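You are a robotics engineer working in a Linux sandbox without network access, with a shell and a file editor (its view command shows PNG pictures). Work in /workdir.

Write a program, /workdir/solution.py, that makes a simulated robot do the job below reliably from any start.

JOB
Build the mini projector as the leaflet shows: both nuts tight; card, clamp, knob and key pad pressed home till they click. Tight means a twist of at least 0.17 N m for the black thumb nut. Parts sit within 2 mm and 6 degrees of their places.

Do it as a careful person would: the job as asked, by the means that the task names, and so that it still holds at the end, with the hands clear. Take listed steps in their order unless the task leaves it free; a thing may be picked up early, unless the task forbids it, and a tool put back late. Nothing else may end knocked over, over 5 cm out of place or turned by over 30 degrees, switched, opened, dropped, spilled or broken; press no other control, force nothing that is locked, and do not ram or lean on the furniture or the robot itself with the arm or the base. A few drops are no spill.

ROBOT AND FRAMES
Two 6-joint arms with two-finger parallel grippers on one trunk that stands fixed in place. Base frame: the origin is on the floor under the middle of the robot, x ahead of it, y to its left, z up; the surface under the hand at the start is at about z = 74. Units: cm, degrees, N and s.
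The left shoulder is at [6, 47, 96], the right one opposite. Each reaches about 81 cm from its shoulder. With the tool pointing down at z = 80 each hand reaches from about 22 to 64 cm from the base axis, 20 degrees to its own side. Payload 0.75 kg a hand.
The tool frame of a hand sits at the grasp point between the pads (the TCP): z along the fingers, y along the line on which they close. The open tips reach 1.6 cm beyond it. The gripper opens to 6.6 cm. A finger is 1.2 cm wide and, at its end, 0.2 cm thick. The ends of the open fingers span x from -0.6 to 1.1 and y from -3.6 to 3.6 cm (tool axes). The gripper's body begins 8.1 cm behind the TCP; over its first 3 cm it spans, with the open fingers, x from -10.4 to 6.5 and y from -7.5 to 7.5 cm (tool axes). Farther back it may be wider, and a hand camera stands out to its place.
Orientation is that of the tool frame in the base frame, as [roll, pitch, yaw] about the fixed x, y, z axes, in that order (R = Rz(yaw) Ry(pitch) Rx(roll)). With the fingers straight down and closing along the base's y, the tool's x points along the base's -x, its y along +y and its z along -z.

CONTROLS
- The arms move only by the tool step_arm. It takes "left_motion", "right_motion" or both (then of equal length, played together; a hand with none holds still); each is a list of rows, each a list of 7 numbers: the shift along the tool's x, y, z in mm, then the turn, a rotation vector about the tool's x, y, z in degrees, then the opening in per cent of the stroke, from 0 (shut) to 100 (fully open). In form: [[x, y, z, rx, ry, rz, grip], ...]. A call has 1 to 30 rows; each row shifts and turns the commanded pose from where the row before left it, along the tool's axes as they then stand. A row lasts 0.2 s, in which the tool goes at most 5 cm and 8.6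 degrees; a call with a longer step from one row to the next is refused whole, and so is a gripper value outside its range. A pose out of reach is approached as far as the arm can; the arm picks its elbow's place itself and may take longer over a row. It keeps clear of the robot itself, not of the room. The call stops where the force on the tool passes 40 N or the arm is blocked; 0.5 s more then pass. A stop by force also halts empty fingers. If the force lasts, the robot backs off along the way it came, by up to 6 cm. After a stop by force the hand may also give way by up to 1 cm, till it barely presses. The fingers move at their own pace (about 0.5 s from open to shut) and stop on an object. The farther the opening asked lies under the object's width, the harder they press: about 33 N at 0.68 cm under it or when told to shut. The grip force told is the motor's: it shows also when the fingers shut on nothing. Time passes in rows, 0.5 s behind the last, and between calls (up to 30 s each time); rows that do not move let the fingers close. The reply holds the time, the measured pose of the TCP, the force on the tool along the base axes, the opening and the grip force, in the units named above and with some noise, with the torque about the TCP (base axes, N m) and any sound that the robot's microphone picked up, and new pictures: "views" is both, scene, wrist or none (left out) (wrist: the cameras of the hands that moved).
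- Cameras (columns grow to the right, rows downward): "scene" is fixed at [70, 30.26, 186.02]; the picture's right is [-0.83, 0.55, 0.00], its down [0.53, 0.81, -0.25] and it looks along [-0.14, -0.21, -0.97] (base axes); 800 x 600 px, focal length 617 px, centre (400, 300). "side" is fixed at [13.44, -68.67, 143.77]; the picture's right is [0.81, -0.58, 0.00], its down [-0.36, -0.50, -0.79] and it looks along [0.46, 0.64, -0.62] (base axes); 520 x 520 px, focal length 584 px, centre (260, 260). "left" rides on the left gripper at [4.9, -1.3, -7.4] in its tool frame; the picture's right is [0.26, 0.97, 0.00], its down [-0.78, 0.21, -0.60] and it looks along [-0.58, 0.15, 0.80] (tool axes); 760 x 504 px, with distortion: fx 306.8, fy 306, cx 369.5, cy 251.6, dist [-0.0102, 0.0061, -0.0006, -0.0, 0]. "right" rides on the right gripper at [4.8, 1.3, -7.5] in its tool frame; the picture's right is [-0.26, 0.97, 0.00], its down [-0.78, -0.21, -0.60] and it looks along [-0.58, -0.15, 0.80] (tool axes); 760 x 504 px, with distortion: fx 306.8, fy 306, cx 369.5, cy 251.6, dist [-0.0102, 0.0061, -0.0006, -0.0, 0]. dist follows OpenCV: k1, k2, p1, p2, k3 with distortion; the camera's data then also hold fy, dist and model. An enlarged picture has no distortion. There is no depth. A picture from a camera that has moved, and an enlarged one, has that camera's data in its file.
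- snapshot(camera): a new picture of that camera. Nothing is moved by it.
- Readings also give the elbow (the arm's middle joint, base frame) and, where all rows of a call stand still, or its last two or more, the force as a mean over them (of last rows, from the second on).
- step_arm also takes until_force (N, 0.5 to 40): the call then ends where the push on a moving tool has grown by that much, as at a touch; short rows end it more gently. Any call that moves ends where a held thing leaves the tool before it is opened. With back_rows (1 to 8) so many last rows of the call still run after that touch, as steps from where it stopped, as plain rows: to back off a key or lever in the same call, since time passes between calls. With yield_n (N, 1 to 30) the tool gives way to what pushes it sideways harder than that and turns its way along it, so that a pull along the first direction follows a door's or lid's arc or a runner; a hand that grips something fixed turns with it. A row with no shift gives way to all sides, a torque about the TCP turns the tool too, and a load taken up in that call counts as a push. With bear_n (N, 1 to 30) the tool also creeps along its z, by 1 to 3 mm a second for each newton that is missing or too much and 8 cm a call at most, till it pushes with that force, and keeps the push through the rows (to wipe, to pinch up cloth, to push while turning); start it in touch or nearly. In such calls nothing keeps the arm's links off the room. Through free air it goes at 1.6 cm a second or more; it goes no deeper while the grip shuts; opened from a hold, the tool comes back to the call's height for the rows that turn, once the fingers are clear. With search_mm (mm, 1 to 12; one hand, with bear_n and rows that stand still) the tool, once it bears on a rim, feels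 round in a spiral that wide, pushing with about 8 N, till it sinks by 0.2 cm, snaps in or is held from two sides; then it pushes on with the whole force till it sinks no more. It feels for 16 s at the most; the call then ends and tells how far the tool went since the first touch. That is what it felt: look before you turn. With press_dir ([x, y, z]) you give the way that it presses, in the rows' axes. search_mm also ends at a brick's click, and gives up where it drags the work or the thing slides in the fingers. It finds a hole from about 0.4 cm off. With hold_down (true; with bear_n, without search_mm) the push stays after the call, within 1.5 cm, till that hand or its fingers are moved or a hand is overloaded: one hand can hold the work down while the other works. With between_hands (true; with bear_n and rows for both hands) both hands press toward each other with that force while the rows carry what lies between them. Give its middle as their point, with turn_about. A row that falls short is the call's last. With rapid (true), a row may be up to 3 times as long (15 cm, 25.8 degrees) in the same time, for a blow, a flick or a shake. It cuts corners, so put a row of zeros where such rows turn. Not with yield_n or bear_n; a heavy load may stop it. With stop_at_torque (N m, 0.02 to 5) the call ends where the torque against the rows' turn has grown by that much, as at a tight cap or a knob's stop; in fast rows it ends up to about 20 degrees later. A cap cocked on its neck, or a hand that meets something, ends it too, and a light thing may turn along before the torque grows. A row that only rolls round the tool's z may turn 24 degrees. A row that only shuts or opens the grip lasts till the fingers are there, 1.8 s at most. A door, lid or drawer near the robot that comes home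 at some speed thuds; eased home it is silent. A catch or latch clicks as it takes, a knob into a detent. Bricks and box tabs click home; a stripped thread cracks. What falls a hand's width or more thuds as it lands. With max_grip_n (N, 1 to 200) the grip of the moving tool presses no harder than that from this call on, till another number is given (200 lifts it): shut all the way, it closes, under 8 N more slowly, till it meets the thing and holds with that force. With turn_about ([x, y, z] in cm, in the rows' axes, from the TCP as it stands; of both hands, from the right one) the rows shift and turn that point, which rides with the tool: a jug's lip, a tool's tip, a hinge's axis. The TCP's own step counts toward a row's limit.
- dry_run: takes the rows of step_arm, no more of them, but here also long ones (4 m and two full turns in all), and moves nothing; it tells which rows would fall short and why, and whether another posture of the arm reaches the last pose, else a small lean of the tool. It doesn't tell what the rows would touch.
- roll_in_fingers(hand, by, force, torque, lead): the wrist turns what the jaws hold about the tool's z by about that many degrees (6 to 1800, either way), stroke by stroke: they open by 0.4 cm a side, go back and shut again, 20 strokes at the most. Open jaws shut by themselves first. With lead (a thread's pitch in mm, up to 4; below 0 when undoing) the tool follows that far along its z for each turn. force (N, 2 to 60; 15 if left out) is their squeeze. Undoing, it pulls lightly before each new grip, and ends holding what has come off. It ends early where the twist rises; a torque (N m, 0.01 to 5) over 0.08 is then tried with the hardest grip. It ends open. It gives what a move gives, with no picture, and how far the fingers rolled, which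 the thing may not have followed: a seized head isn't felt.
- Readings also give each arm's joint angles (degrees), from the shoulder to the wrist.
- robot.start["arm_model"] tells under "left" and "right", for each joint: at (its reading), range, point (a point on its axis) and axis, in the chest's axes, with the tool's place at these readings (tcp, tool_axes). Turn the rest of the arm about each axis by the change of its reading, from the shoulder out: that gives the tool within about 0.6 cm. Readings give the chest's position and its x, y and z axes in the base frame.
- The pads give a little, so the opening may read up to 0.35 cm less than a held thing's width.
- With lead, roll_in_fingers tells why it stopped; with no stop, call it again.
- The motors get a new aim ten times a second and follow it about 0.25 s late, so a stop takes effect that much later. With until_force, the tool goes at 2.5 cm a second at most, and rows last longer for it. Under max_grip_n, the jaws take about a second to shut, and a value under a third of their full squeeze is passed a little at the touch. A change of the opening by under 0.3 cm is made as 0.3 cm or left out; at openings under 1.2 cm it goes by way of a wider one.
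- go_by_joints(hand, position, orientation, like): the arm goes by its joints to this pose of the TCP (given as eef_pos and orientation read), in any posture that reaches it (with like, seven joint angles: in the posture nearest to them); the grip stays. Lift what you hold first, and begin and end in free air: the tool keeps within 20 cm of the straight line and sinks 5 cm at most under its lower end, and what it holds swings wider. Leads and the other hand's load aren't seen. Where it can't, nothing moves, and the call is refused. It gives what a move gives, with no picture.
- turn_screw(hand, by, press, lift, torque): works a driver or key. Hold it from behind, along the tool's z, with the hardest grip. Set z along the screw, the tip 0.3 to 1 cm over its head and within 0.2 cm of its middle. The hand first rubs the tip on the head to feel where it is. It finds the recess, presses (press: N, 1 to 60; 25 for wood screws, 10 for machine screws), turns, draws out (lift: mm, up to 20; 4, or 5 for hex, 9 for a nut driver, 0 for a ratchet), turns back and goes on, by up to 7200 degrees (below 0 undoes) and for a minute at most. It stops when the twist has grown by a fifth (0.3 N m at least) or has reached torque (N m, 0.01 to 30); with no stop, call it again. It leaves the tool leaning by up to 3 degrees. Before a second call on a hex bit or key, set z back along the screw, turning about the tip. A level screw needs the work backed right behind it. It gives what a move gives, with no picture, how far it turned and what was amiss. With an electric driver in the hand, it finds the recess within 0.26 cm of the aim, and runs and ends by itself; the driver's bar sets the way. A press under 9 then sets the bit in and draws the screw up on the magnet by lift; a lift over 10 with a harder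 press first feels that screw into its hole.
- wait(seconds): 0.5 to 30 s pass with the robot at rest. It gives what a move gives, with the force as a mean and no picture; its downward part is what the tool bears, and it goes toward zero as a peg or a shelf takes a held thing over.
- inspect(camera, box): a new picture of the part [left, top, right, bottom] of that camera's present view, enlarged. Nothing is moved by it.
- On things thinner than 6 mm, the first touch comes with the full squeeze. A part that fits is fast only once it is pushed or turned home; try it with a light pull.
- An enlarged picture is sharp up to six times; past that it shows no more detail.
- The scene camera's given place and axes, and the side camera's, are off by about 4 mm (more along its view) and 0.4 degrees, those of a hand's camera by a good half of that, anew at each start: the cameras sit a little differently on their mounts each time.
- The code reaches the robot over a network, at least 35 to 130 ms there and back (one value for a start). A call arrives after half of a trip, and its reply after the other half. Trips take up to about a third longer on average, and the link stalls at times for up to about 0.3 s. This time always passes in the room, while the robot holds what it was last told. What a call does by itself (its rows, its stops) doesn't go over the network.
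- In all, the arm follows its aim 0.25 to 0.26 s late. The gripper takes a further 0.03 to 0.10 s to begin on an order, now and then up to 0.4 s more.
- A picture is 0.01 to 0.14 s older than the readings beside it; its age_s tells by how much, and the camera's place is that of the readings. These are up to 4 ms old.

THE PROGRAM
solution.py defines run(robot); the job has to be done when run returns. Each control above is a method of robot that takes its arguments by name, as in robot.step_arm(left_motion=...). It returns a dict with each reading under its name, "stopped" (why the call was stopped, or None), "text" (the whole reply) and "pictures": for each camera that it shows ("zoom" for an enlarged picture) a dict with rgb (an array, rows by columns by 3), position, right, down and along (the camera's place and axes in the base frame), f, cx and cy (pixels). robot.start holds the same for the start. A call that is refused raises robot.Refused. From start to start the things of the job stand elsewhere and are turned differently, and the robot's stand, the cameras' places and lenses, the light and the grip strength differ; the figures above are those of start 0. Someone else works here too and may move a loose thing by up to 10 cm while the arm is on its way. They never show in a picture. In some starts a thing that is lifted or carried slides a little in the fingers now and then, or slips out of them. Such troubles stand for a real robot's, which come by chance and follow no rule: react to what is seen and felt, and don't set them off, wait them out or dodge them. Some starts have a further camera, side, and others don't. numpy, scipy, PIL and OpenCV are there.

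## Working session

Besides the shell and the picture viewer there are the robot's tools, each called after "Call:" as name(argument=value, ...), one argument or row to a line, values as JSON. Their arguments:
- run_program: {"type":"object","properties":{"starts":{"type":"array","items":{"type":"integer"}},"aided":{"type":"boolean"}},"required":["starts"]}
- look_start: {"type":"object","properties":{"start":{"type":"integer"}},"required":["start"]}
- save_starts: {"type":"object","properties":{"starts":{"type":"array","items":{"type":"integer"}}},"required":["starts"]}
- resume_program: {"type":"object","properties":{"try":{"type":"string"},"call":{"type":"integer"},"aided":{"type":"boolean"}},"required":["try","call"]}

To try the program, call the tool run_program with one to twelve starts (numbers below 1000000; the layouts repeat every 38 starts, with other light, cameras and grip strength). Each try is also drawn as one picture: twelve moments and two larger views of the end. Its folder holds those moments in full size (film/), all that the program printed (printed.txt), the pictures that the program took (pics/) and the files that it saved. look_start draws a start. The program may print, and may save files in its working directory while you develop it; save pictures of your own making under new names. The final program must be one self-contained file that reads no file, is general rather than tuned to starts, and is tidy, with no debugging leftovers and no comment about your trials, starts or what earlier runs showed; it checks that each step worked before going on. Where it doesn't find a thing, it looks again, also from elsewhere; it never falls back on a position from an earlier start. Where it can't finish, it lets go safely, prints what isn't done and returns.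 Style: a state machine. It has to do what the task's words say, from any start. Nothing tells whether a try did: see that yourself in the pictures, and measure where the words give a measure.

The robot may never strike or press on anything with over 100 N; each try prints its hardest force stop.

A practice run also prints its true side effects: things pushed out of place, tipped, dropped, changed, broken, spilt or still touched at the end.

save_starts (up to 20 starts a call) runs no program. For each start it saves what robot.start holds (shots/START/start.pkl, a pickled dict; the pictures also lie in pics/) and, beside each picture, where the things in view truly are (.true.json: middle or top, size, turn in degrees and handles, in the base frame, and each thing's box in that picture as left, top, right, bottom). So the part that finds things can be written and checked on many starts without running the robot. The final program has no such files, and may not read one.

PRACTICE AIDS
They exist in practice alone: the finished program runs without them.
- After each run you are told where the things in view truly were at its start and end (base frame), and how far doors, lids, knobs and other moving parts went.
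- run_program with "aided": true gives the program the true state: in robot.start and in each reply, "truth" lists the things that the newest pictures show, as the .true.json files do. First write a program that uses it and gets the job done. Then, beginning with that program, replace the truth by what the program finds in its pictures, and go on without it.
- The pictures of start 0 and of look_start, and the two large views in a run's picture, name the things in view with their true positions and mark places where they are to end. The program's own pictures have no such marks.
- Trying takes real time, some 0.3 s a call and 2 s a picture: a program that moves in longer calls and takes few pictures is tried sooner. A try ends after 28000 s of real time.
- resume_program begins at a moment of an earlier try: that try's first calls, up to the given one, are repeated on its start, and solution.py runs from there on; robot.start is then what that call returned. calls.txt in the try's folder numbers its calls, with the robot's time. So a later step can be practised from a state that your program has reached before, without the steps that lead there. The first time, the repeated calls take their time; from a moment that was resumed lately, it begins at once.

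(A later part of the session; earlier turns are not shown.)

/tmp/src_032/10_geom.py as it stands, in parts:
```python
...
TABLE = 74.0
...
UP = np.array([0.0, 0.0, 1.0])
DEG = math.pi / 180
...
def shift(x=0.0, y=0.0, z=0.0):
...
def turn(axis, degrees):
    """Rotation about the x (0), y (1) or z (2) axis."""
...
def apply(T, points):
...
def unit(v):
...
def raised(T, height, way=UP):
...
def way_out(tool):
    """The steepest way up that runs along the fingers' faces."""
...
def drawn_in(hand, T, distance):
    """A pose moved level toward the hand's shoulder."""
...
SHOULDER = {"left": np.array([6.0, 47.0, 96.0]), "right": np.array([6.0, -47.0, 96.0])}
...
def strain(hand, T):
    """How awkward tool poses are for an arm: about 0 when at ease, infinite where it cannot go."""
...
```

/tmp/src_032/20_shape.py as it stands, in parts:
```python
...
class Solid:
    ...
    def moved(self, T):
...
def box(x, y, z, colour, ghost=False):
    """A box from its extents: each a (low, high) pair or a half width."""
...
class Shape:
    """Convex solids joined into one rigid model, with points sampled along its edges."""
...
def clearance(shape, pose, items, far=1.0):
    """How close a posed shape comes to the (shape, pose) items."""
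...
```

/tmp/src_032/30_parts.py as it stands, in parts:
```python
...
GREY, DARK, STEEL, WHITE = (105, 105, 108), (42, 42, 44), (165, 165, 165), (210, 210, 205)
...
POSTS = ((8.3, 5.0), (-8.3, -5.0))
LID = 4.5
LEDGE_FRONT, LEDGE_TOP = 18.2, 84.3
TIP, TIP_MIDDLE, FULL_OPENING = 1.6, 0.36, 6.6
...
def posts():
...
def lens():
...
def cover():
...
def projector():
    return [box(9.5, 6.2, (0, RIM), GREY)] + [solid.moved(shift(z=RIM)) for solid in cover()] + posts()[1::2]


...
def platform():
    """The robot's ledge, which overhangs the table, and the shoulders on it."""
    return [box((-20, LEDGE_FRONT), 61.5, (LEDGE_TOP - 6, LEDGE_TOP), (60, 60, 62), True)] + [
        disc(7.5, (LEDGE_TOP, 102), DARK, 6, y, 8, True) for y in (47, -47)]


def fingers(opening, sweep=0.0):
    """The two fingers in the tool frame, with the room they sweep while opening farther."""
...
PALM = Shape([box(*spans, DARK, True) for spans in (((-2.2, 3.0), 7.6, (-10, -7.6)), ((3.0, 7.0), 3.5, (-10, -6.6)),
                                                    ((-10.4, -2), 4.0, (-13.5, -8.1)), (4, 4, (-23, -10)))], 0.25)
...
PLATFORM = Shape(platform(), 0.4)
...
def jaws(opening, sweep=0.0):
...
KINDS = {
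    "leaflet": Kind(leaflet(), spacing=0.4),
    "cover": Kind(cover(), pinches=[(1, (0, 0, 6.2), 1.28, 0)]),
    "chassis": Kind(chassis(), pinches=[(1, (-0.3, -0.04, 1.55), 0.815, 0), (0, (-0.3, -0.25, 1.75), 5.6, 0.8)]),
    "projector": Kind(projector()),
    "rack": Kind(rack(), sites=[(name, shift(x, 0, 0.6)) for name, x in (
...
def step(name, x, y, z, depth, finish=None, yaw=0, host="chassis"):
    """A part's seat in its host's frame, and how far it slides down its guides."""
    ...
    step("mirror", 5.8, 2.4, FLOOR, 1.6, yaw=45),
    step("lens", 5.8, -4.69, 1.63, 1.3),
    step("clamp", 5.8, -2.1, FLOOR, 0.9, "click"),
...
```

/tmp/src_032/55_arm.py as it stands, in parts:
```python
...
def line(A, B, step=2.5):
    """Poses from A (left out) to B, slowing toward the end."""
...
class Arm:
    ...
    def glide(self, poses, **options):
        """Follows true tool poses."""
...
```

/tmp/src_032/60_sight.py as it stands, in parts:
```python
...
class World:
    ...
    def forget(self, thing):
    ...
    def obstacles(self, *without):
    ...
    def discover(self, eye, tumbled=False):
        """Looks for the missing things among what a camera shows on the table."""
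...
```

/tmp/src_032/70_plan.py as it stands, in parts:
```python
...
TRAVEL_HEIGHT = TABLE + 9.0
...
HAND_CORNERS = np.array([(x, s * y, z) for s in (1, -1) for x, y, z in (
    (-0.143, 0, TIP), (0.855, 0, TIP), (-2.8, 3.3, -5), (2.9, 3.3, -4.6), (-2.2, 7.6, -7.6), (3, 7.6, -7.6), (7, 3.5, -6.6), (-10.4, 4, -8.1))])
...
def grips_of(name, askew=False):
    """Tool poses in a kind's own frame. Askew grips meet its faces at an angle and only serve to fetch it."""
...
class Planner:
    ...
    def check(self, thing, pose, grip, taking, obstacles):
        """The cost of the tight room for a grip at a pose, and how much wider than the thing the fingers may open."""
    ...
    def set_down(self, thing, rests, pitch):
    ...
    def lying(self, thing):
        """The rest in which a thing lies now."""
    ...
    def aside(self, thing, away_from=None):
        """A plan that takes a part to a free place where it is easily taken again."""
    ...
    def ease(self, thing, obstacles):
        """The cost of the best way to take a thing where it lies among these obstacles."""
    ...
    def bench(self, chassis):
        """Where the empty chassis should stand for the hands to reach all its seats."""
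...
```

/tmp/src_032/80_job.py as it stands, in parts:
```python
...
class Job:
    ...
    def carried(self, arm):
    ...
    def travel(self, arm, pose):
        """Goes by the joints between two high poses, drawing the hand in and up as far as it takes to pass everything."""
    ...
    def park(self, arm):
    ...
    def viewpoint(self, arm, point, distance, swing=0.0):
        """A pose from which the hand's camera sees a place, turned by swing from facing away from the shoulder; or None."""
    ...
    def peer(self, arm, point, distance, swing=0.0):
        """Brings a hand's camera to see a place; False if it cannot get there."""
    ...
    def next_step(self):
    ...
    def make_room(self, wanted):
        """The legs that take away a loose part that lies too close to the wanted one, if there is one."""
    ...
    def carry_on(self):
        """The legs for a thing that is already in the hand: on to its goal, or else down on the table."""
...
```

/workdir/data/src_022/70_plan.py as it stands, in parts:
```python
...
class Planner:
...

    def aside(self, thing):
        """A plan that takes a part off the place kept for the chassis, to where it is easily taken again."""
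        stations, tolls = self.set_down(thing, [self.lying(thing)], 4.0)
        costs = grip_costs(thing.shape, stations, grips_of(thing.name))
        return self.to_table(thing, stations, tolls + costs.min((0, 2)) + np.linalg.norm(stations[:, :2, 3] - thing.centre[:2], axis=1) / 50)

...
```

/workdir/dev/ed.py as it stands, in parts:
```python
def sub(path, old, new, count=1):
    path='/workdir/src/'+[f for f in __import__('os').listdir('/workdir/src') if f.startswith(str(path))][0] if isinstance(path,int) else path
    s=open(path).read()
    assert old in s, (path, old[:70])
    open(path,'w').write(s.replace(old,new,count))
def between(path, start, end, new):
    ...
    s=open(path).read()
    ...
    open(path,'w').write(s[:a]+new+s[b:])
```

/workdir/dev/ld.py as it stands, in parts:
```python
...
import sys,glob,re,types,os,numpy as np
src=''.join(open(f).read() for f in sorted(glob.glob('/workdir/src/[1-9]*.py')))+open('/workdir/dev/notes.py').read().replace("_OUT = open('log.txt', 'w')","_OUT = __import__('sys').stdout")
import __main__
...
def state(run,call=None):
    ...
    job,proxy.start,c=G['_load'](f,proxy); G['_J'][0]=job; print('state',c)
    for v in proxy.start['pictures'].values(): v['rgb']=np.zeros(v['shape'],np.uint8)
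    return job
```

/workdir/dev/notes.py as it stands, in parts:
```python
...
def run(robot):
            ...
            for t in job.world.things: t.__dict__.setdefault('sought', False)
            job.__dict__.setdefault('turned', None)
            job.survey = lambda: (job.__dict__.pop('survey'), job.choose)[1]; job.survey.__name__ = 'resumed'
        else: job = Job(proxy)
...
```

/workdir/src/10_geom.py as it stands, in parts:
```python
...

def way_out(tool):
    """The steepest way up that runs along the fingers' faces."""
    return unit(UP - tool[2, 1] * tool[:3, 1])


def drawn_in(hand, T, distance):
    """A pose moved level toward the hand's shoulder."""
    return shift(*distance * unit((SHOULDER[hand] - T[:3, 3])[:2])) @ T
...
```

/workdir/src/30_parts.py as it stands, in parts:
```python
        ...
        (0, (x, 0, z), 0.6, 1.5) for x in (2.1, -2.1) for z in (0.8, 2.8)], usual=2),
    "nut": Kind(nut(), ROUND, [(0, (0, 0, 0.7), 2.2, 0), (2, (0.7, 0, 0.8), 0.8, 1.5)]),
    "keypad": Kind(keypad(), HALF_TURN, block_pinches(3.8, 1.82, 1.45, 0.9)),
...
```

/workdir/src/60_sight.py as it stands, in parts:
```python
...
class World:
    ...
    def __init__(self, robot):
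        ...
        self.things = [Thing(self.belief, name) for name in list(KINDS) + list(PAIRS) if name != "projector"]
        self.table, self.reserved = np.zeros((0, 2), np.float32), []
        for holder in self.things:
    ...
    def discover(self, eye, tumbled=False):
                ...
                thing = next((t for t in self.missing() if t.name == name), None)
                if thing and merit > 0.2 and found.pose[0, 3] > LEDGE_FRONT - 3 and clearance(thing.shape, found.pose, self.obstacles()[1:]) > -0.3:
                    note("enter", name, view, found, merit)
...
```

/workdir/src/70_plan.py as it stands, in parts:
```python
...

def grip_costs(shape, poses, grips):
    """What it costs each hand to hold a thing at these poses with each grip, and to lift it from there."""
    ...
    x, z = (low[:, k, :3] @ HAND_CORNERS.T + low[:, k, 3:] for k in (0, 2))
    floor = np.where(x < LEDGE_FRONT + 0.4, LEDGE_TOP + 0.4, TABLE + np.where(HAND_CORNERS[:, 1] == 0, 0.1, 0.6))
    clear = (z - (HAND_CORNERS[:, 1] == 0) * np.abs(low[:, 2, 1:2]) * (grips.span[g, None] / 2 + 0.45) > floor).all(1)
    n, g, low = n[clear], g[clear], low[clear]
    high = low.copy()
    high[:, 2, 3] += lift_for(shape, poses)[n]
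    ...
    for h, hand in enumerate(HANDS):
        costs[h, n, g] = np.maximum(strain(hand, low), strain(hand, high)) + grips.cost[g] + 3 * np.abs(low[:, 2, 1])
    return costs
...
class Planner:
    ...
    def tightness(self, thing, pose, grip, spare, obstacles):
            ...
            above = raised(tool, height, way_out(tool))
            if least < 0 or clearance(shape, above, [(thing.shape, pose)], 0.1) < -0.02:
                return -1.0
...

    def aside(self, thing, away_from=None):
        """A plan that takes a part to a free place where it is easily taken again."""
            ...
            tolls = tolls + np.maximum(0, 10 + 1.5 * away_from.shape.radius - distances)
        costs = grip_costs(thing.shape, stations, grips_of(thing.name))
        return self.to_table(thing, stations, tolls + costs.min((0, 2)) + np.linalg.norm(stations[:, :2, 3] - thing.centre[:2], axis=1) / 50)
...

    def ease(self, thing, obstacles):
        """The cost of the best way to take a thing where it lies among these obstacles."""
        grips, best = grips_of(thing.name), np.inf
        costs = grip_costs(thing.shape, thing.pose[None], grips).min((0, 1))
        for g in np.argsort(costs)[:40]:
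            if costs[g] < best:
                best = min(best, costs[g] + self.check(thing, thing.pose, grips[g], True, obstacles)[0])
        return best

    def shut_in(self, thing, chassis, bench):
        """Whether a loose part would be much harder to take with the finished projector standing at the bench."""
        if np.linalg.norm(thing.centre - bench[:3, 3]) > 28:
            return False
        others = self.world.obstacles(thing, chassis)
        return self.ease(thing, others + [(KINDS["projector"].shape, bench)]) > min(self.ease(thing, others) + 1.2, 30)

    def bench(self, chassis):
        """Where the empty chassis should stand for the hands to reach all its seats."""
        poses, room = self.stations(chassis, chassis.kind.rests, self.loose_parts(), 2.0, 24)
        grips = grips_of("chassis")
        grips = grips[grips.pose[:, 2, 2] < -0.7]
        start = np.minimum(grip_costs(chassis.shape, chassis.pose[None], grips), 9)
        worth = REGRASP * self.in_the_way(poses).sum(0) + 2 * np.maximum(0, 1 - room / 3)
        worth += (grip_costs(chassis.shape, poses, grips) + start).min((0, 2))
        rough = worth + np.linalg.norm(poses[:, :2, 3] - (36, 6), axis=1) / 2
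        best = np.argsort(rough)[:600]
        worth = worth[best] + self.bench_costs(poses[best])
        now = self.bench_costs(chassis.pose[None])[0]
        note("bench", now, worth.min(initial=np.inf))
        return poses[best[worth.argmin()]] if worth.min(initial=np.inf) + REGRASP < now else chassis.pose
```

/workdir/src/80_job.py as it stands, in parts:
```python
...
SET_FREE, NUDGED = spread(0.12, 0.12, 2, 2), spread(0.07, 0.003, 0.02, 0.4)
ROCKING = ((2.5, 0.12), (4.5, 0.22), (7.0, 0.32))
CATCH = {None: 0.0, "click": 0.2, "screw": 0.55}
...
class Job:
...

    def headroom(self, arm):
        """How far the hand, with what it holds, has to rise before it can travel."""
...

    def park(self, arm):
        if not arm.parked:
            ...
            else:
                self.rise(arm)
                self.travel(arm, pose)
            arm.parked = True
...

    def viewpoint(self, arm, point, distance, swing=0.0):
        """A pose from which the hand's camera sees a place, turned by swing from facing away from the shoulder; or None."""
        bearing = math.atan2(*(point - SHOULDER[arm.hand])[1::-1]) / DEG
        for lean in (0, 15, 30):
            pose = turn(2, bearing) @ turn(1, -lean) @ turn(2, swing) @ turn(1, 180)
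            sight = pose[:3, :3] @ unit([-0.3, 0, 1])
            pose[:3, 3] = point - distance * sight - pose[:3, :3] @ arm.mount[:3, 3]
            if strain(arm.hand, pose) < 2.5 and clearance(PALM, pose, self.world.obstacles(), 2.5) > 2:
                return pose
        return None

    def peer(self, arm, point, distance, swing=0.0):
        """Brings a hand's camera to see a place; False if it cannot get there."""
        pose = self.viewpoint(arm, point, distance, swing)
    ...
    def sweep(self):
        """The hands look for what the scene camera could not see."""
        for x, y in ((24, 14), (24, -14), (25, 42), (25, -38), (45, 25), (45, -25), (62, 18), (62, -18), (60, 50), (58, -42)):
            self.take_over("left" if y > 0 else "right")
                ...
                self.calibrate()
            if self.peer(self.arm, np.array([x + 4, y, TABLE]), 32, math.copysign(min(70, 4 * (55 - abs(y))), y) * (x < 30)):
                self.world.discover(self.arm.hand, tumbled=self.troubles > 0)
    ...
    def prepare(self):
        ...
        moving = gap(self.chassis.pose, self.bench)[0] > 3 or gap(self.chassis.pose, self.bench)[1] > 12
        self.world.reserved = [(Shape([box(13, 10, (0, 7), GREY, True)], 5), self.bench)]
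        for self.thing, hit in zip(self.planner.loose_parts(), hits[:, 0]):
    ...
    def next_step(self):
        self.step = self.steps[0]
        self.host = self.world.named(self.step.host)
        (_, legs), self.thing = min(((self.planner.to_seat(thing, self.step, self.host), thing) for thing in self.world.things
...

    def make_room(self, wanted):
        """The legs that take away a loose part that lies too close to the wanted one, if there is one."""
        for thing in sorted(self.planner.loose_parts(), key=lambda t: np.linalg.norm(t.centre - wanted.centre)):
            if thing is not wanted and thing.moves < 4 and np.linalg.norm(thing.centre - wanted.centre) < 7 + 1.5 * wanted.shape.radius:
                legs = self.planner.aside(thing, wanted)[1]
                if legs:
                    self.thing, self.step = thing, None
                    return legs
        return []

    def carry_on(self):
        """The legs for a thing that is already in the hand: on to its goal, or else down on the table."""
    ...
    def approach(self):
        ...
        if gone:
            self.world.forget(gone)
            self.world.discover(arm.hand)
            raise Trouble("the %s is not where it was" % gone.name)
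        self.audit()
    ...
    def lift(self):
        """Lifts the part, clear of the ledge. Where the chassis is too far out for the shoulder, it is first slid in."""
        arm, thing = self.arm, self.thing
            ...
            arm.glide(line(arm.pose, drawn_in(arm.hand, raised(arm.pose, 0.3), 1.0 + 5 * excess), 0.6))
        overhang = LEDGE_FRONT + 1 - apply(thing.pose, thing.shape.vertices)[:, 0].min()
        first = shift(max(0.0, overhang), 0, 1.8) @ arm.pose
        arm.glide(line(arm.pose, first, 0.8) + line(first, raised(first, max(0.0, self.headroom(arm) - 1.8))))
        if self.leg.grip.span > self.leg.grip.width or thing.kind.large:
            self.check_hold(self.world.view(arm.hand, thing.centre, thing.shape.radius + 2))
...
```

View /tmp/a.png

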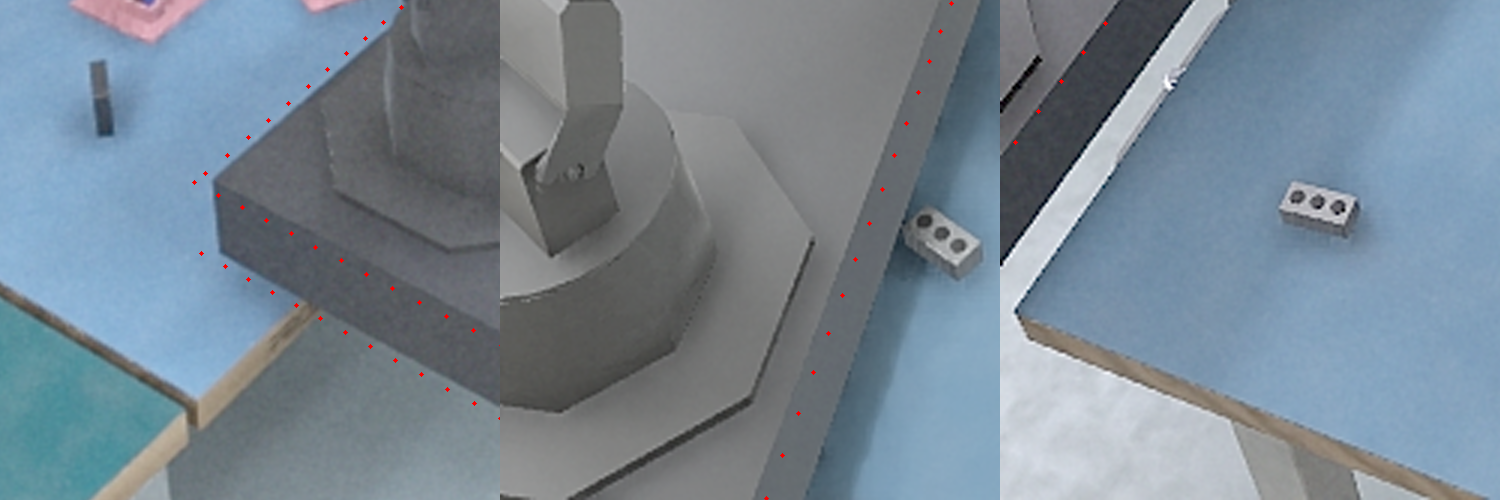

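```bash
cd /workdir/dev; export OMP_NUM_THREADS=1; python3 - <<'E'
from ed import *
between(10,"def way_out(tool):","def drawn_in(","")
sub(30,"LEDGE_FRONT, LEDGE_TOP = 18.2, 84.3","LEDGE_FRONT, LEDGE_UNDERSIDE, LEDGE_TOP = 18.2, 78.3, 84.3")
sub(30,"(LEDGE_TOP - 6, LEDGE_TOP)","(LEDGE_UNDERSIDE, LEDGE_TOP)")
sub(70,'''def grip_costs(shape''','''def way_out(tool):
    """The steepest way up that runs along the fingers' faces; from under the ledge, the way along the fingers."""
    x, _, z = apply(tool, HAND_CORNERS).T
    return -tool[:3, 2] if ((x < LEDGE_FRONT + 0.4) & (z < LEDGE_TOP)).any() else unit(UP - tool[2, 1] * tool[:3, 1])


def grip_costs(shape''')
between(70,"    floor = np.where(x < LEDGE_FRONT","    high = low.copy()",'''    tips, behind = HAND_CORNERS[:, 1] == 0, (x < LEDGE_FRONT + 0.4) & (z < LEDGE_TOP + 0.4)
    clear = z - tips * np.abs(low[:, 2, 1:2]) * (grips.span[g, None] / 2 + 0.45) > TABLE + np.where(tips, 0.1, 0.6)
    clear = (clear & ~(behind & (z > LEDGE_UNDERSIDE - 0.4))).all(1)
    n, g, low, behind = n[clear], g[clear], low[clear], behind[clear].any(1)
''')
sub(70,"+ grips.cost[g] + 3 * np.abs(low[:, 2, 1])","+ grips.cost[g] + 3 * np.abs(low[:, 2, 1]) + behind")
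between(80,"    def headroom(self, arm):","    def park(self, arm):",'''    def corners(self, arm):
        return np.vstack([apply(arm.pose, HAND_CORNERS)] + [apply(thing.pose, thing.shape.vertices) for thing in self.carried(arm)])

    def headroom(self, arm):
        """How far the hand, with what it holds, has to rise before it can travel."""
        return TRAVEL_HEIGHT - self.corners(arm)[:, 2].min()

    def rise(self, arm):
        """Brings the hand out from under the ledge and up to where it can travel, drawing it in if it is at full stretch."""
        headroom, (x, _, z) = self.headroom(arm), self.corners(arm).T
        if headroom > 0.5:
            out = shift(LEDGE_FRONT + 0.8 - x[z < LEDGE_TOP].min(initial=LEDGE_FRONT + 0.8)) @ arm.pose
            first, tops = raised(out, min(1.8, headroom)), [drawn_in(arm.hand, raised(out, headroom), distance) for distance in range(9)]
            top = next((top for top in tops if np.isfinite(strain(arm.hand, top))), first)
            arm.glide(line(arm.pose, first, 0.8) + line(first, top))

''')
between(80,"        overhang = LEDGE_FRONT + 1 -","        if self.leg.grip.span > self.leg.grip.width or thing.kind.large","        self.rise(arm)\n")
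sub(80,"Lifts the part, clear of the ledge. Where","Lifts the part. Where")
between(80,"    def viewpoint(self","    def peer(self",'''    def viewpoint(self, arm, point, distance, swing=0.0):
        """A pose from which the hand's camera sees a place past the ledge, turned by swing from facing away from the shoulder; or None."""
        bearing = math.atan2(*(point - SHOULDER[arm.hand])[1::-1]) / DEG
        for lean, back in ((0, 0), (15, 0), (30, 0), (0, 15), (0, 30), (0, 45)):
            pose = turn(1, back) @ turn(2, bearing) @ turn(1, -lean) @ turn(2, swing) @ turn(1, 180)
            sight = pose[:3, :3] @ unit([-0.3, 0, 1])
            pose[:3, 3] = point - distance * sight - pose[:3, :3] @ arm.mount[:3, 3]
            if (point[0] + (LEDGE_TOP - point[2]) * sight[0] / sight[2] > LEDGE_FRONT + 3
                    and strain(arm.hand, pose) < 2.5 and clearance(PALM, pose, self.world.obstacles(), 2.5) > 2):
                return pose
        return None

''')
sub(80,"((24, 14), (24, -14), (25, 42), (25, -38), (45, 25), (45, -25), (62, 18), (62, -18), (60, 50), (58, -42)):","((21, 14), (21, -14), (21, 38), (21, -36), (49, 25), (49, -25), (66, 18), (66, -18), (64, 50), (62, -42)):")
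sub(80,"np.array([x + 4, y, TABLE])","np.array([x, y, TABLE])")
# blockers
between(80,"    def make_room(self, wanted):","    def carry_on(self):",'''    def make_room(self, wanted):
        """The legs that take away a loose part that keeps the hand from the wanted one, if there is one."""
        for thing, place in self.planner.blockers(wanted):
            self.world.reserved = [(ELBOW_ROOM, shift(*place))]
            legs = self.planner.aside(thing)[1]
            if legs:
                self.thing, self.step = thing, None
                return legs
        return []

''')
sub(80,'''        self.step = self.steps[0]
''','''        self.step, self.world.reserved = self.steps[0], []
''')
sub(80,"[(Shape([box(13, 10, (0, 7), GREY, True)], 5), self.bench)]","[(ELBOW_ROOM, self.bench)]")
sub(80,"ROCKING = (","ELBOW_ROOM = Shape([box(13, 10, (0, 7), GREY, True)], 5)\nROCKING = (")
between(70,"    def aside(self","        costs = grip_costs(thing.shape, stations, grips_of",'''    def aside(self, thing):
        """A plan that takes a part to a free place where it is easily taken again."""
        stations, tolls = self.set_down(thing, [self.lying(thing)], 4.0)
''')
between(70,"    def ease(self","    def bench(self",'''    def ease(self, thing, obstacles):
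        """The cost and the tool pose of the best way to take a thing where it lies among these obstacles."""
        grips, best, tool = grips_of(thing.name), np.inf, None
        costs = grip_costs(thing.shape, thing.pose[None], grips).min((0, 1))
        for g in np.argsort(costs)[:40]:
            cost = costs[g] + self.check(thing, thing.pose, grips[g], True, obstacles)[0] if costs[g] < best else np.inf
            if cost < best:
                best, tool = cost, thing.pose @ grips[g].pose
        return best, tool

    def blockers(self, wanted):
        """The loose things that may keep the hand from a part, each with the place that has to be free.
        First come those that alone stand in the way, then the part's neighbours."""
        near = [t for t in self.world.things if t.known and t.kind.pinches and not t.parent and t.moves < 4
                and t is not wanted and t.name != "chassis" and np.linalg.norm(t.centre - wanted.centre) < 20 + t.shape.radius]
        near.sort(key=lambda t: np.linalg.norm(t.centre - wanted.centre))
        for thing in near if np.isinf(self.ease(wanted, self.world.obstacles(wanted))[0]) else ():
            cost, tool = self.ease(wanted, self.world.obstacles(wanted, thing))
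            if np.isfinite(cost):
                yield thing, apply(tool, (0, 0, -7))
        for thing in near:
            if np.linalg.norm(thing.centre - wanted.centre) < 7 + 1.5 * wanted.shape.radius + thing.shape.radius / 2:
                yield thing, wanted.centre

    def shut_in(self, thing, chassis, bench):
        """Whether a loose part would be much harder to take with the finished projector standing at the bench."""
        if np.linalg.norm(thing.centre - bench[:3, 3]) > 28:
            return False
        others = self.world.obstacles(thing, chassis)
        return self.ease(thing, others + [(KINDS["projector"].shape, bench)])[0] > min(self.ease(thing, others)[0] + 1.2, 30)

''')
# phantoms, lens in the projector's model
sub(30,'''for solid in cover()] + posts()[1::2]''','''for solid in cover()] + posts()[1::2] + [
        solid.moved(shift(*LENS_SEAT)) for solid in lens() if solid.points[:, 1].min() + LENS_SEAT[1] < -6.3]''')
sub(30,"LID = 4.5","LID, LENS_SEAT = 4.5, (5.8, -4.69, 1.63)")
sub(30,'step("lens", 5.8, -4.69, 1.63, 1.3)','step("lens", *LENS_SEAT, 1.3)')
sub(60,"self.table, self.reserved = np.zeros((0, 2), np.float32), []","self.table, self.reserved, self.phantoms = np.zeros((0, 2), np.float32), [], []")
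sub(60,'''                if thing and merit > 0.2 and found.pose[0, 3]''','''                if eye == "scene" and any(name == other and np.linalg.norm(found.pose[:2, 3] - place) < 1.5 for other, place in self.phantoms):
                    continue
                if thing and merit > 0.2 and found.pose[0, 3]''')
sub(80,'''            self.world.forget(gone)
            self.world.discover(arm.hand)
''','''            self.world.phantoms += [] if gone.kind.large or gone.parent else [(gone.name, gone.pose[:2, 3])]
            self.world.forget(gone)
            self.world.discover(arm.hand)
''')
sub('/workdir/dev/ld.py',"    for v in proxy.start","    job.world.__dict__.setdefault('phantoms',[])\n    for v in proxy.start")
sub('/workdir/dev/notes.py',"            job.__dict__.setdefault('turned', None)\n","            job.__dict__.setdefault('turned', None); job.world.__dict__.setdefault('phantoms', [])\n")
E
sed -n '/^def lens/,/^$/p' ../src/30_parts.py; python3 t_stuck.py 032_start13 032_start23 032_start27:597
```

```text
def lens():
    black, glass = (62, 62, 64), (85, 80, 150)
    rings = ((1.465, (-1.81, 3.1), black, False), (1.79, (0.37, 0.81), (175, 140, 50), False), (1.775, (0.36, 0.82), black, False),
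             (1.76, (-3.1, -1.81), black, False), (1.2, (3.1, 3.11), glass, True), (1.25, (-3.11, -3.1), glass, True))
    return [disc(r, span, colour, sides=36, ghost=ghost).moved(shift(z=1.75) @ turn(0, -90)) for r, span, colour, ghost in rings]

state 462
4.3 s
   plan cover right w1.3 lean25->(56,-40)25
leaflet [83.  8.] 2  m0; cover [ 62.8 -24.5] -95  m0; chassis [38.1 -0.3] -90  m1; rack [64.2 27.7] -79  m0; stand [45.6 22.7] 67  m0; cradle [ 47.2 -15.9] 90  m0; lens [69.6 -8.5] -72  m0; clamp [ 39.9 -20.2] 30 [0. 1. 0.] m1; nut [ 51.7 -27. ] -6  m0; keypad [ 38.3 -27.9] 6  m0; knob [ 34.  -14.9] -3  m0; nut [ 42.1 -34.2] -4  m0
plain left 0 reachable; [] best inf
plain right 8 reachable; ['1.5+0.0 w1.3 lean37', '1.6+0.0 w1.3 lean37', '1.8+0.0 w1.3 lean45', '1.9+0.0 w1.3 lean45'] best 1.5
askew left 0 reachable; [] best inf
askew right 66 reachable; ['1.7+0.0 w1.3 lean25', '1.8+0.0 w1.3 lean25', '2.1+0.0 w1.3 lean19', '2.2+0.0 w1.3 lean19'] best 1.7
state 671
0.5 s
none
leaflet [64.6 -3.7] 1  m0; projector [30.8 -1.9] 5  m1; rack [39.5 32.9] -88  m0; stand [23.2 31.3] 67  m0; cradle [ 30.8 -11.2] 90  m0; keypad [ 19.  -35.7] 149  m0; knob [47.6 -5.2] -1  m0
plain left 0 reachable; [] best inf
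plain right 0 reachable; [] best inf
askew left 0 reachable; [] best inf
askew right 5 reachable; [] best 3.2
state 597
1.4 s
none
leaflet [68.3  7.7] 3  m0; projector [33.5  1.9] 4  m1; rack [42.1 33.1] -89  m0; stand [30.9 32.5] 63  m0; cradle [ 30.5 -10.9] 89  m0; keypad [ 52.5 -11. ] 99  m0; knob [50.3  2.1] 11  m0; nut [ 18.  -25.1] -4  m0
plain left 0 reachable; [] best inf
plain right 1 reachable; [] best 2.2
askew left 0 reachable; [] best inf
askew right 4 reachable; [] best 3.2
```

```bash
cd /workdir/dev; export OMP_NUM_THREADS=1; grep -n "^ROUND\|^HALF_TURN\|^SIDES" -A1 ../src/30_parts.py; python3 - <<'E'
from ld import *
for run,c in (('032_start27',597),('032_start23',None)):
  j=state(run,c); j.next_step(); t=j.thing; print(t.name,t.pose[:3,3])
  for askew in (False,True):
    g=grips_of(t.name,askew); low=t.pose@g.pose
    ok=(np.abs(low[:,2,1])<.7)&(low[:,2,2]<-.48)&(low[:,0,2]<-0.35)&np.isfinite(strain('right',low))
    rows=[]
    for k in np.flatnonzero(ok):
        T=low[k]; C=apply(T,HAND_CORNERS); J=jaws(round(g[k].span+.1,2),0.7)
        rows.append((min(clearance(J,T,[(PLATFORM,np.eye(4))],3),clearance(PALM,T,[(PLATFORM,np.eye(4))],3)-.4,C[HAND_CORNERS[:,1]!=0,2].min()-74.6),
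         'w%.1f lean%.0f az%.0f tilt%.0f cam%s strain%.1f jaws%.1f palm%.1f floor%.1f tip%.2f'%(g[k].width,math.acos(-T[2,2])/DEG,math.atan2(-T[1,2],-T[0,2])/DEG,math.asin(T[2,1])/DEG,'dn' if T[2,0]<0 else 'up',strain('right',T),clearance(J,T,[(PLATFORM,np.eye(4))],3),clearance(PALM,T,[(PLATFORM,np.eye(4))],3),C[HAND_CORNERS[:,1]!=0,2].min()-74,C[HAND_CORNERS[:,1]==0,2].min()-74)))
    for r in sorted(rows,reverse=True)[:5]: print(askew,'%.2f'%r[0],r[1])
E
```

```text
195:HALF_TURN = (np.eye(4), turn(2, 180))
196:ROUND = tuple(turn(2, angle) for angle in range(0, 360, 30))
197:SIDES = (np.eye(4), turn(0, 90), turn(0, -90), turn(1, 90), turn(1, -90), turn(0, 180))
198-
state 597
nut [ 17.95345972 -25.08809217  73.99999078]
False 0.83 w2.2 lean45 az-4 tilt-0 camdn strain2.1 jaws0.8 palm1.9 floor1.4 tip-0.01
False 0.45 w2.2 lean38 az-4 tilt-0 camdn strain1.5 jaws0.5 palm1.5 floor2.7 tip0.06
False -0.18 w2.2 lean38 az-4 tilt0 camup strain1.2 jaws0.3 palm0.2 floor1.8 tip0.49
False -0.33 w2.2 lean25 az-4 tilt-0 camdn strain0.7 jaws-0.3 palm0.6 floor5.0 tip0.20
False -0.50 w2.2 lean45 az26 tilt0 camup strain1.7 jaws-0.3 palm-0.1 floor0.1 tip0.49
True 0.80 w2.2 lean45 az-4 tilt-0 camdn strain2.1 jaws0.8 palm1.9 floor1.4 tip-0.01
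True 0.80 w2.2 lean45 az-4 tilt-0 camdn strain2.1 jaws0.8 palm1.9 floor1.4 tip-0.01
True 0.53 w2.2 lean45 az11 tilt-0 camdn strain2.1 jaws0.5 palm1.6 floor1.4 tip-0.01
True 0.53 w2.2 lean45 az11 tilt-0 camdn strain2.1 jaws0.5 palm1.6 floor1.4 tip-0.01
True 0.43 w2.2 lean38 az-4 tilt-0 camdn strain1.5 jaws0.4 palm1.5 floor2.7 tip0.06
state 671
keypad [ 18.97492661 -35.6865843   73.99999062]
False -0.44 w1.8 lean38 az-31 tilt-0 camdn strain1.8 jaws-0.1 palm-0.0 floor3.2 tip0.48
False -0.49 w1.8 lean38 az-31 tilt0 camup strain1.2 jaws0.2 palm-0.1 floor1.8 tip0.47
False -0.56 w1.8 lean45 az-31 tilt0 camup strain1.7 jaws0.5 palm0.4 floor0.0 tip0.44
False -1.05 w1.8 lean25 az-31 tilt0 camup strain0.5 jaws-0.9 palm-0.7 floor5.0 tip0.55
False -1.36 w1.8 lean25 az-31 tilt-0 camdn strain0.9 jaws-1.4 palm-0.6 floor5.3 tip0.55
True 0.63 w1.8 lean38 az-1 tilt0 camup strain1.2 jaws1.3 palm1.0 floor1.8 tip0.47
True 0.54 w1.8 lean25 az-1 tilt-0 camdn strain1.1 jaws0.5 palm1.0 floor5.3 tip0.55
True 0.35 w1.8 lean47 az-16 tilt15 camdn strain2.0 jaws0.3 palm1.8 floor1.0 tip0.46
True 0.27 w1.8 lean47 az2 tilt30 camdn strain1.8 jaws0.3 palm2.6 floor1.1 tip0.53
True 0.14 w1.8 lean38 az14 tilt0 camup strain1.2 jaws0.7 palm0.5 floor1.8 tip0.47
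```

```bash
cd /workdir/dev; export OMP_NUM_THREADS=1; python3 - <<'E'
from ed import *
sub(30,'[(0, (0, 0, 0.7), 2.2, 0), (2, (0.7, 0, 0.8), 0.8, 1.5)]','[(0, (0, 0, 0.7), 2.2, 0), (0, (0, 0, 0.9), 2.2, 0.8), (2, (0.7, 0, 0.8), 0.8, 1.5)]')
sub(70,'''            if least < 0 or clearance(shape, above, [(thing.shape, pose)], 0.1) < -0.02:''','''            passing = jaws(round(grip.span + 0.1 + spare / 2, 2)) if height or grip.span > grip.width else shape
            if least < 0 or clearance(passing, above, [(thing.shape, pose)], 0.1) < -0.02:''')
E
python3 t_stuck.py 032_start23 032_start27:597
```

```text
state 671
0.4 s
   plan keypad right w1.8~ lean25->(36,-28)25
leaflet [64.6 -3.7] 1  m0; projector [30.8 -1.9] 5  m1; rack [39.5 32.9] -88  m0; stand [23.2 31.3] 67  m0; cradle [ 30.8 -11.2] 90  m0; keypad [ 19.  -35.7] 149  m0; knob [47.6 -5.2] -1  m0
plain left 0 reachable; [] best inf
plain right 0 reachable; [] best inf
askew left 0 reachable; [] best inf
askew right 5 reachable; ['3.2+1.5 w1.8 lean38', '4.1+0.0 w1.8 lean25', '4.2+0.0 w1.8 lean38', '5.2+1.4 w1.8 lean38'] best 3.2
state 597
0.8 s
   plan nut right w2.2 lean38->(48,-24)38 + right w2.2 lean0->(26,-3)1
leaflet [68.3  7.7] 3  m0; projector [33.5  1.9] 4  m1; rack [42.1 33.1] -89  m0; stand [30.9 32.5] 63  m0; cradle [ 30.5 -10.9] 89  m0; keypad [ 52.5 -11. ] 99  m0; knob [50.3  2.1] 11  m0; nut [ 18.  -25.1] -4  m0
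plain left 0 reachable; [] best inf
plain right 4 reachable; ['3.3+0.3 w2.2 lean38', '3.9+0.0 w2.2 lean45'] best 2.2
askew left 0 reachable; [] best inf
askew right 18 reachable; ['4.4+1.9 w2.2 lean38', '4.4+1.9 w2.2 lean38', '4.9+2.3 w2.2 lean45', '4.9+2.3 w2.2 lean45'] best 3.2
```

```bash
cd /workdir; ls; wc -l src/*
```

```text
build.sh
data
dev
pics
runs
shots
solution.py
src
start0
     4 src/05_note.py
   173 src/10_geom.py
   108 src/20_shape.py
   286 src/30_parts.py
   280 src/40_vision.py
    73 src/45_match.py
    83 src/50_belief.py
   209 src/55_arm.py
   310 src/60_sight.py
   304 src/70_plan.py
   669 src/80_job.py
  2499 total
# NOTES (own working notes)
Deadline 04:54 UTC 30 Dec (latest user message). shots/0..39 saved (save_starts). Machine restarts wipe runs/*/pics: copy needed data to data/
```

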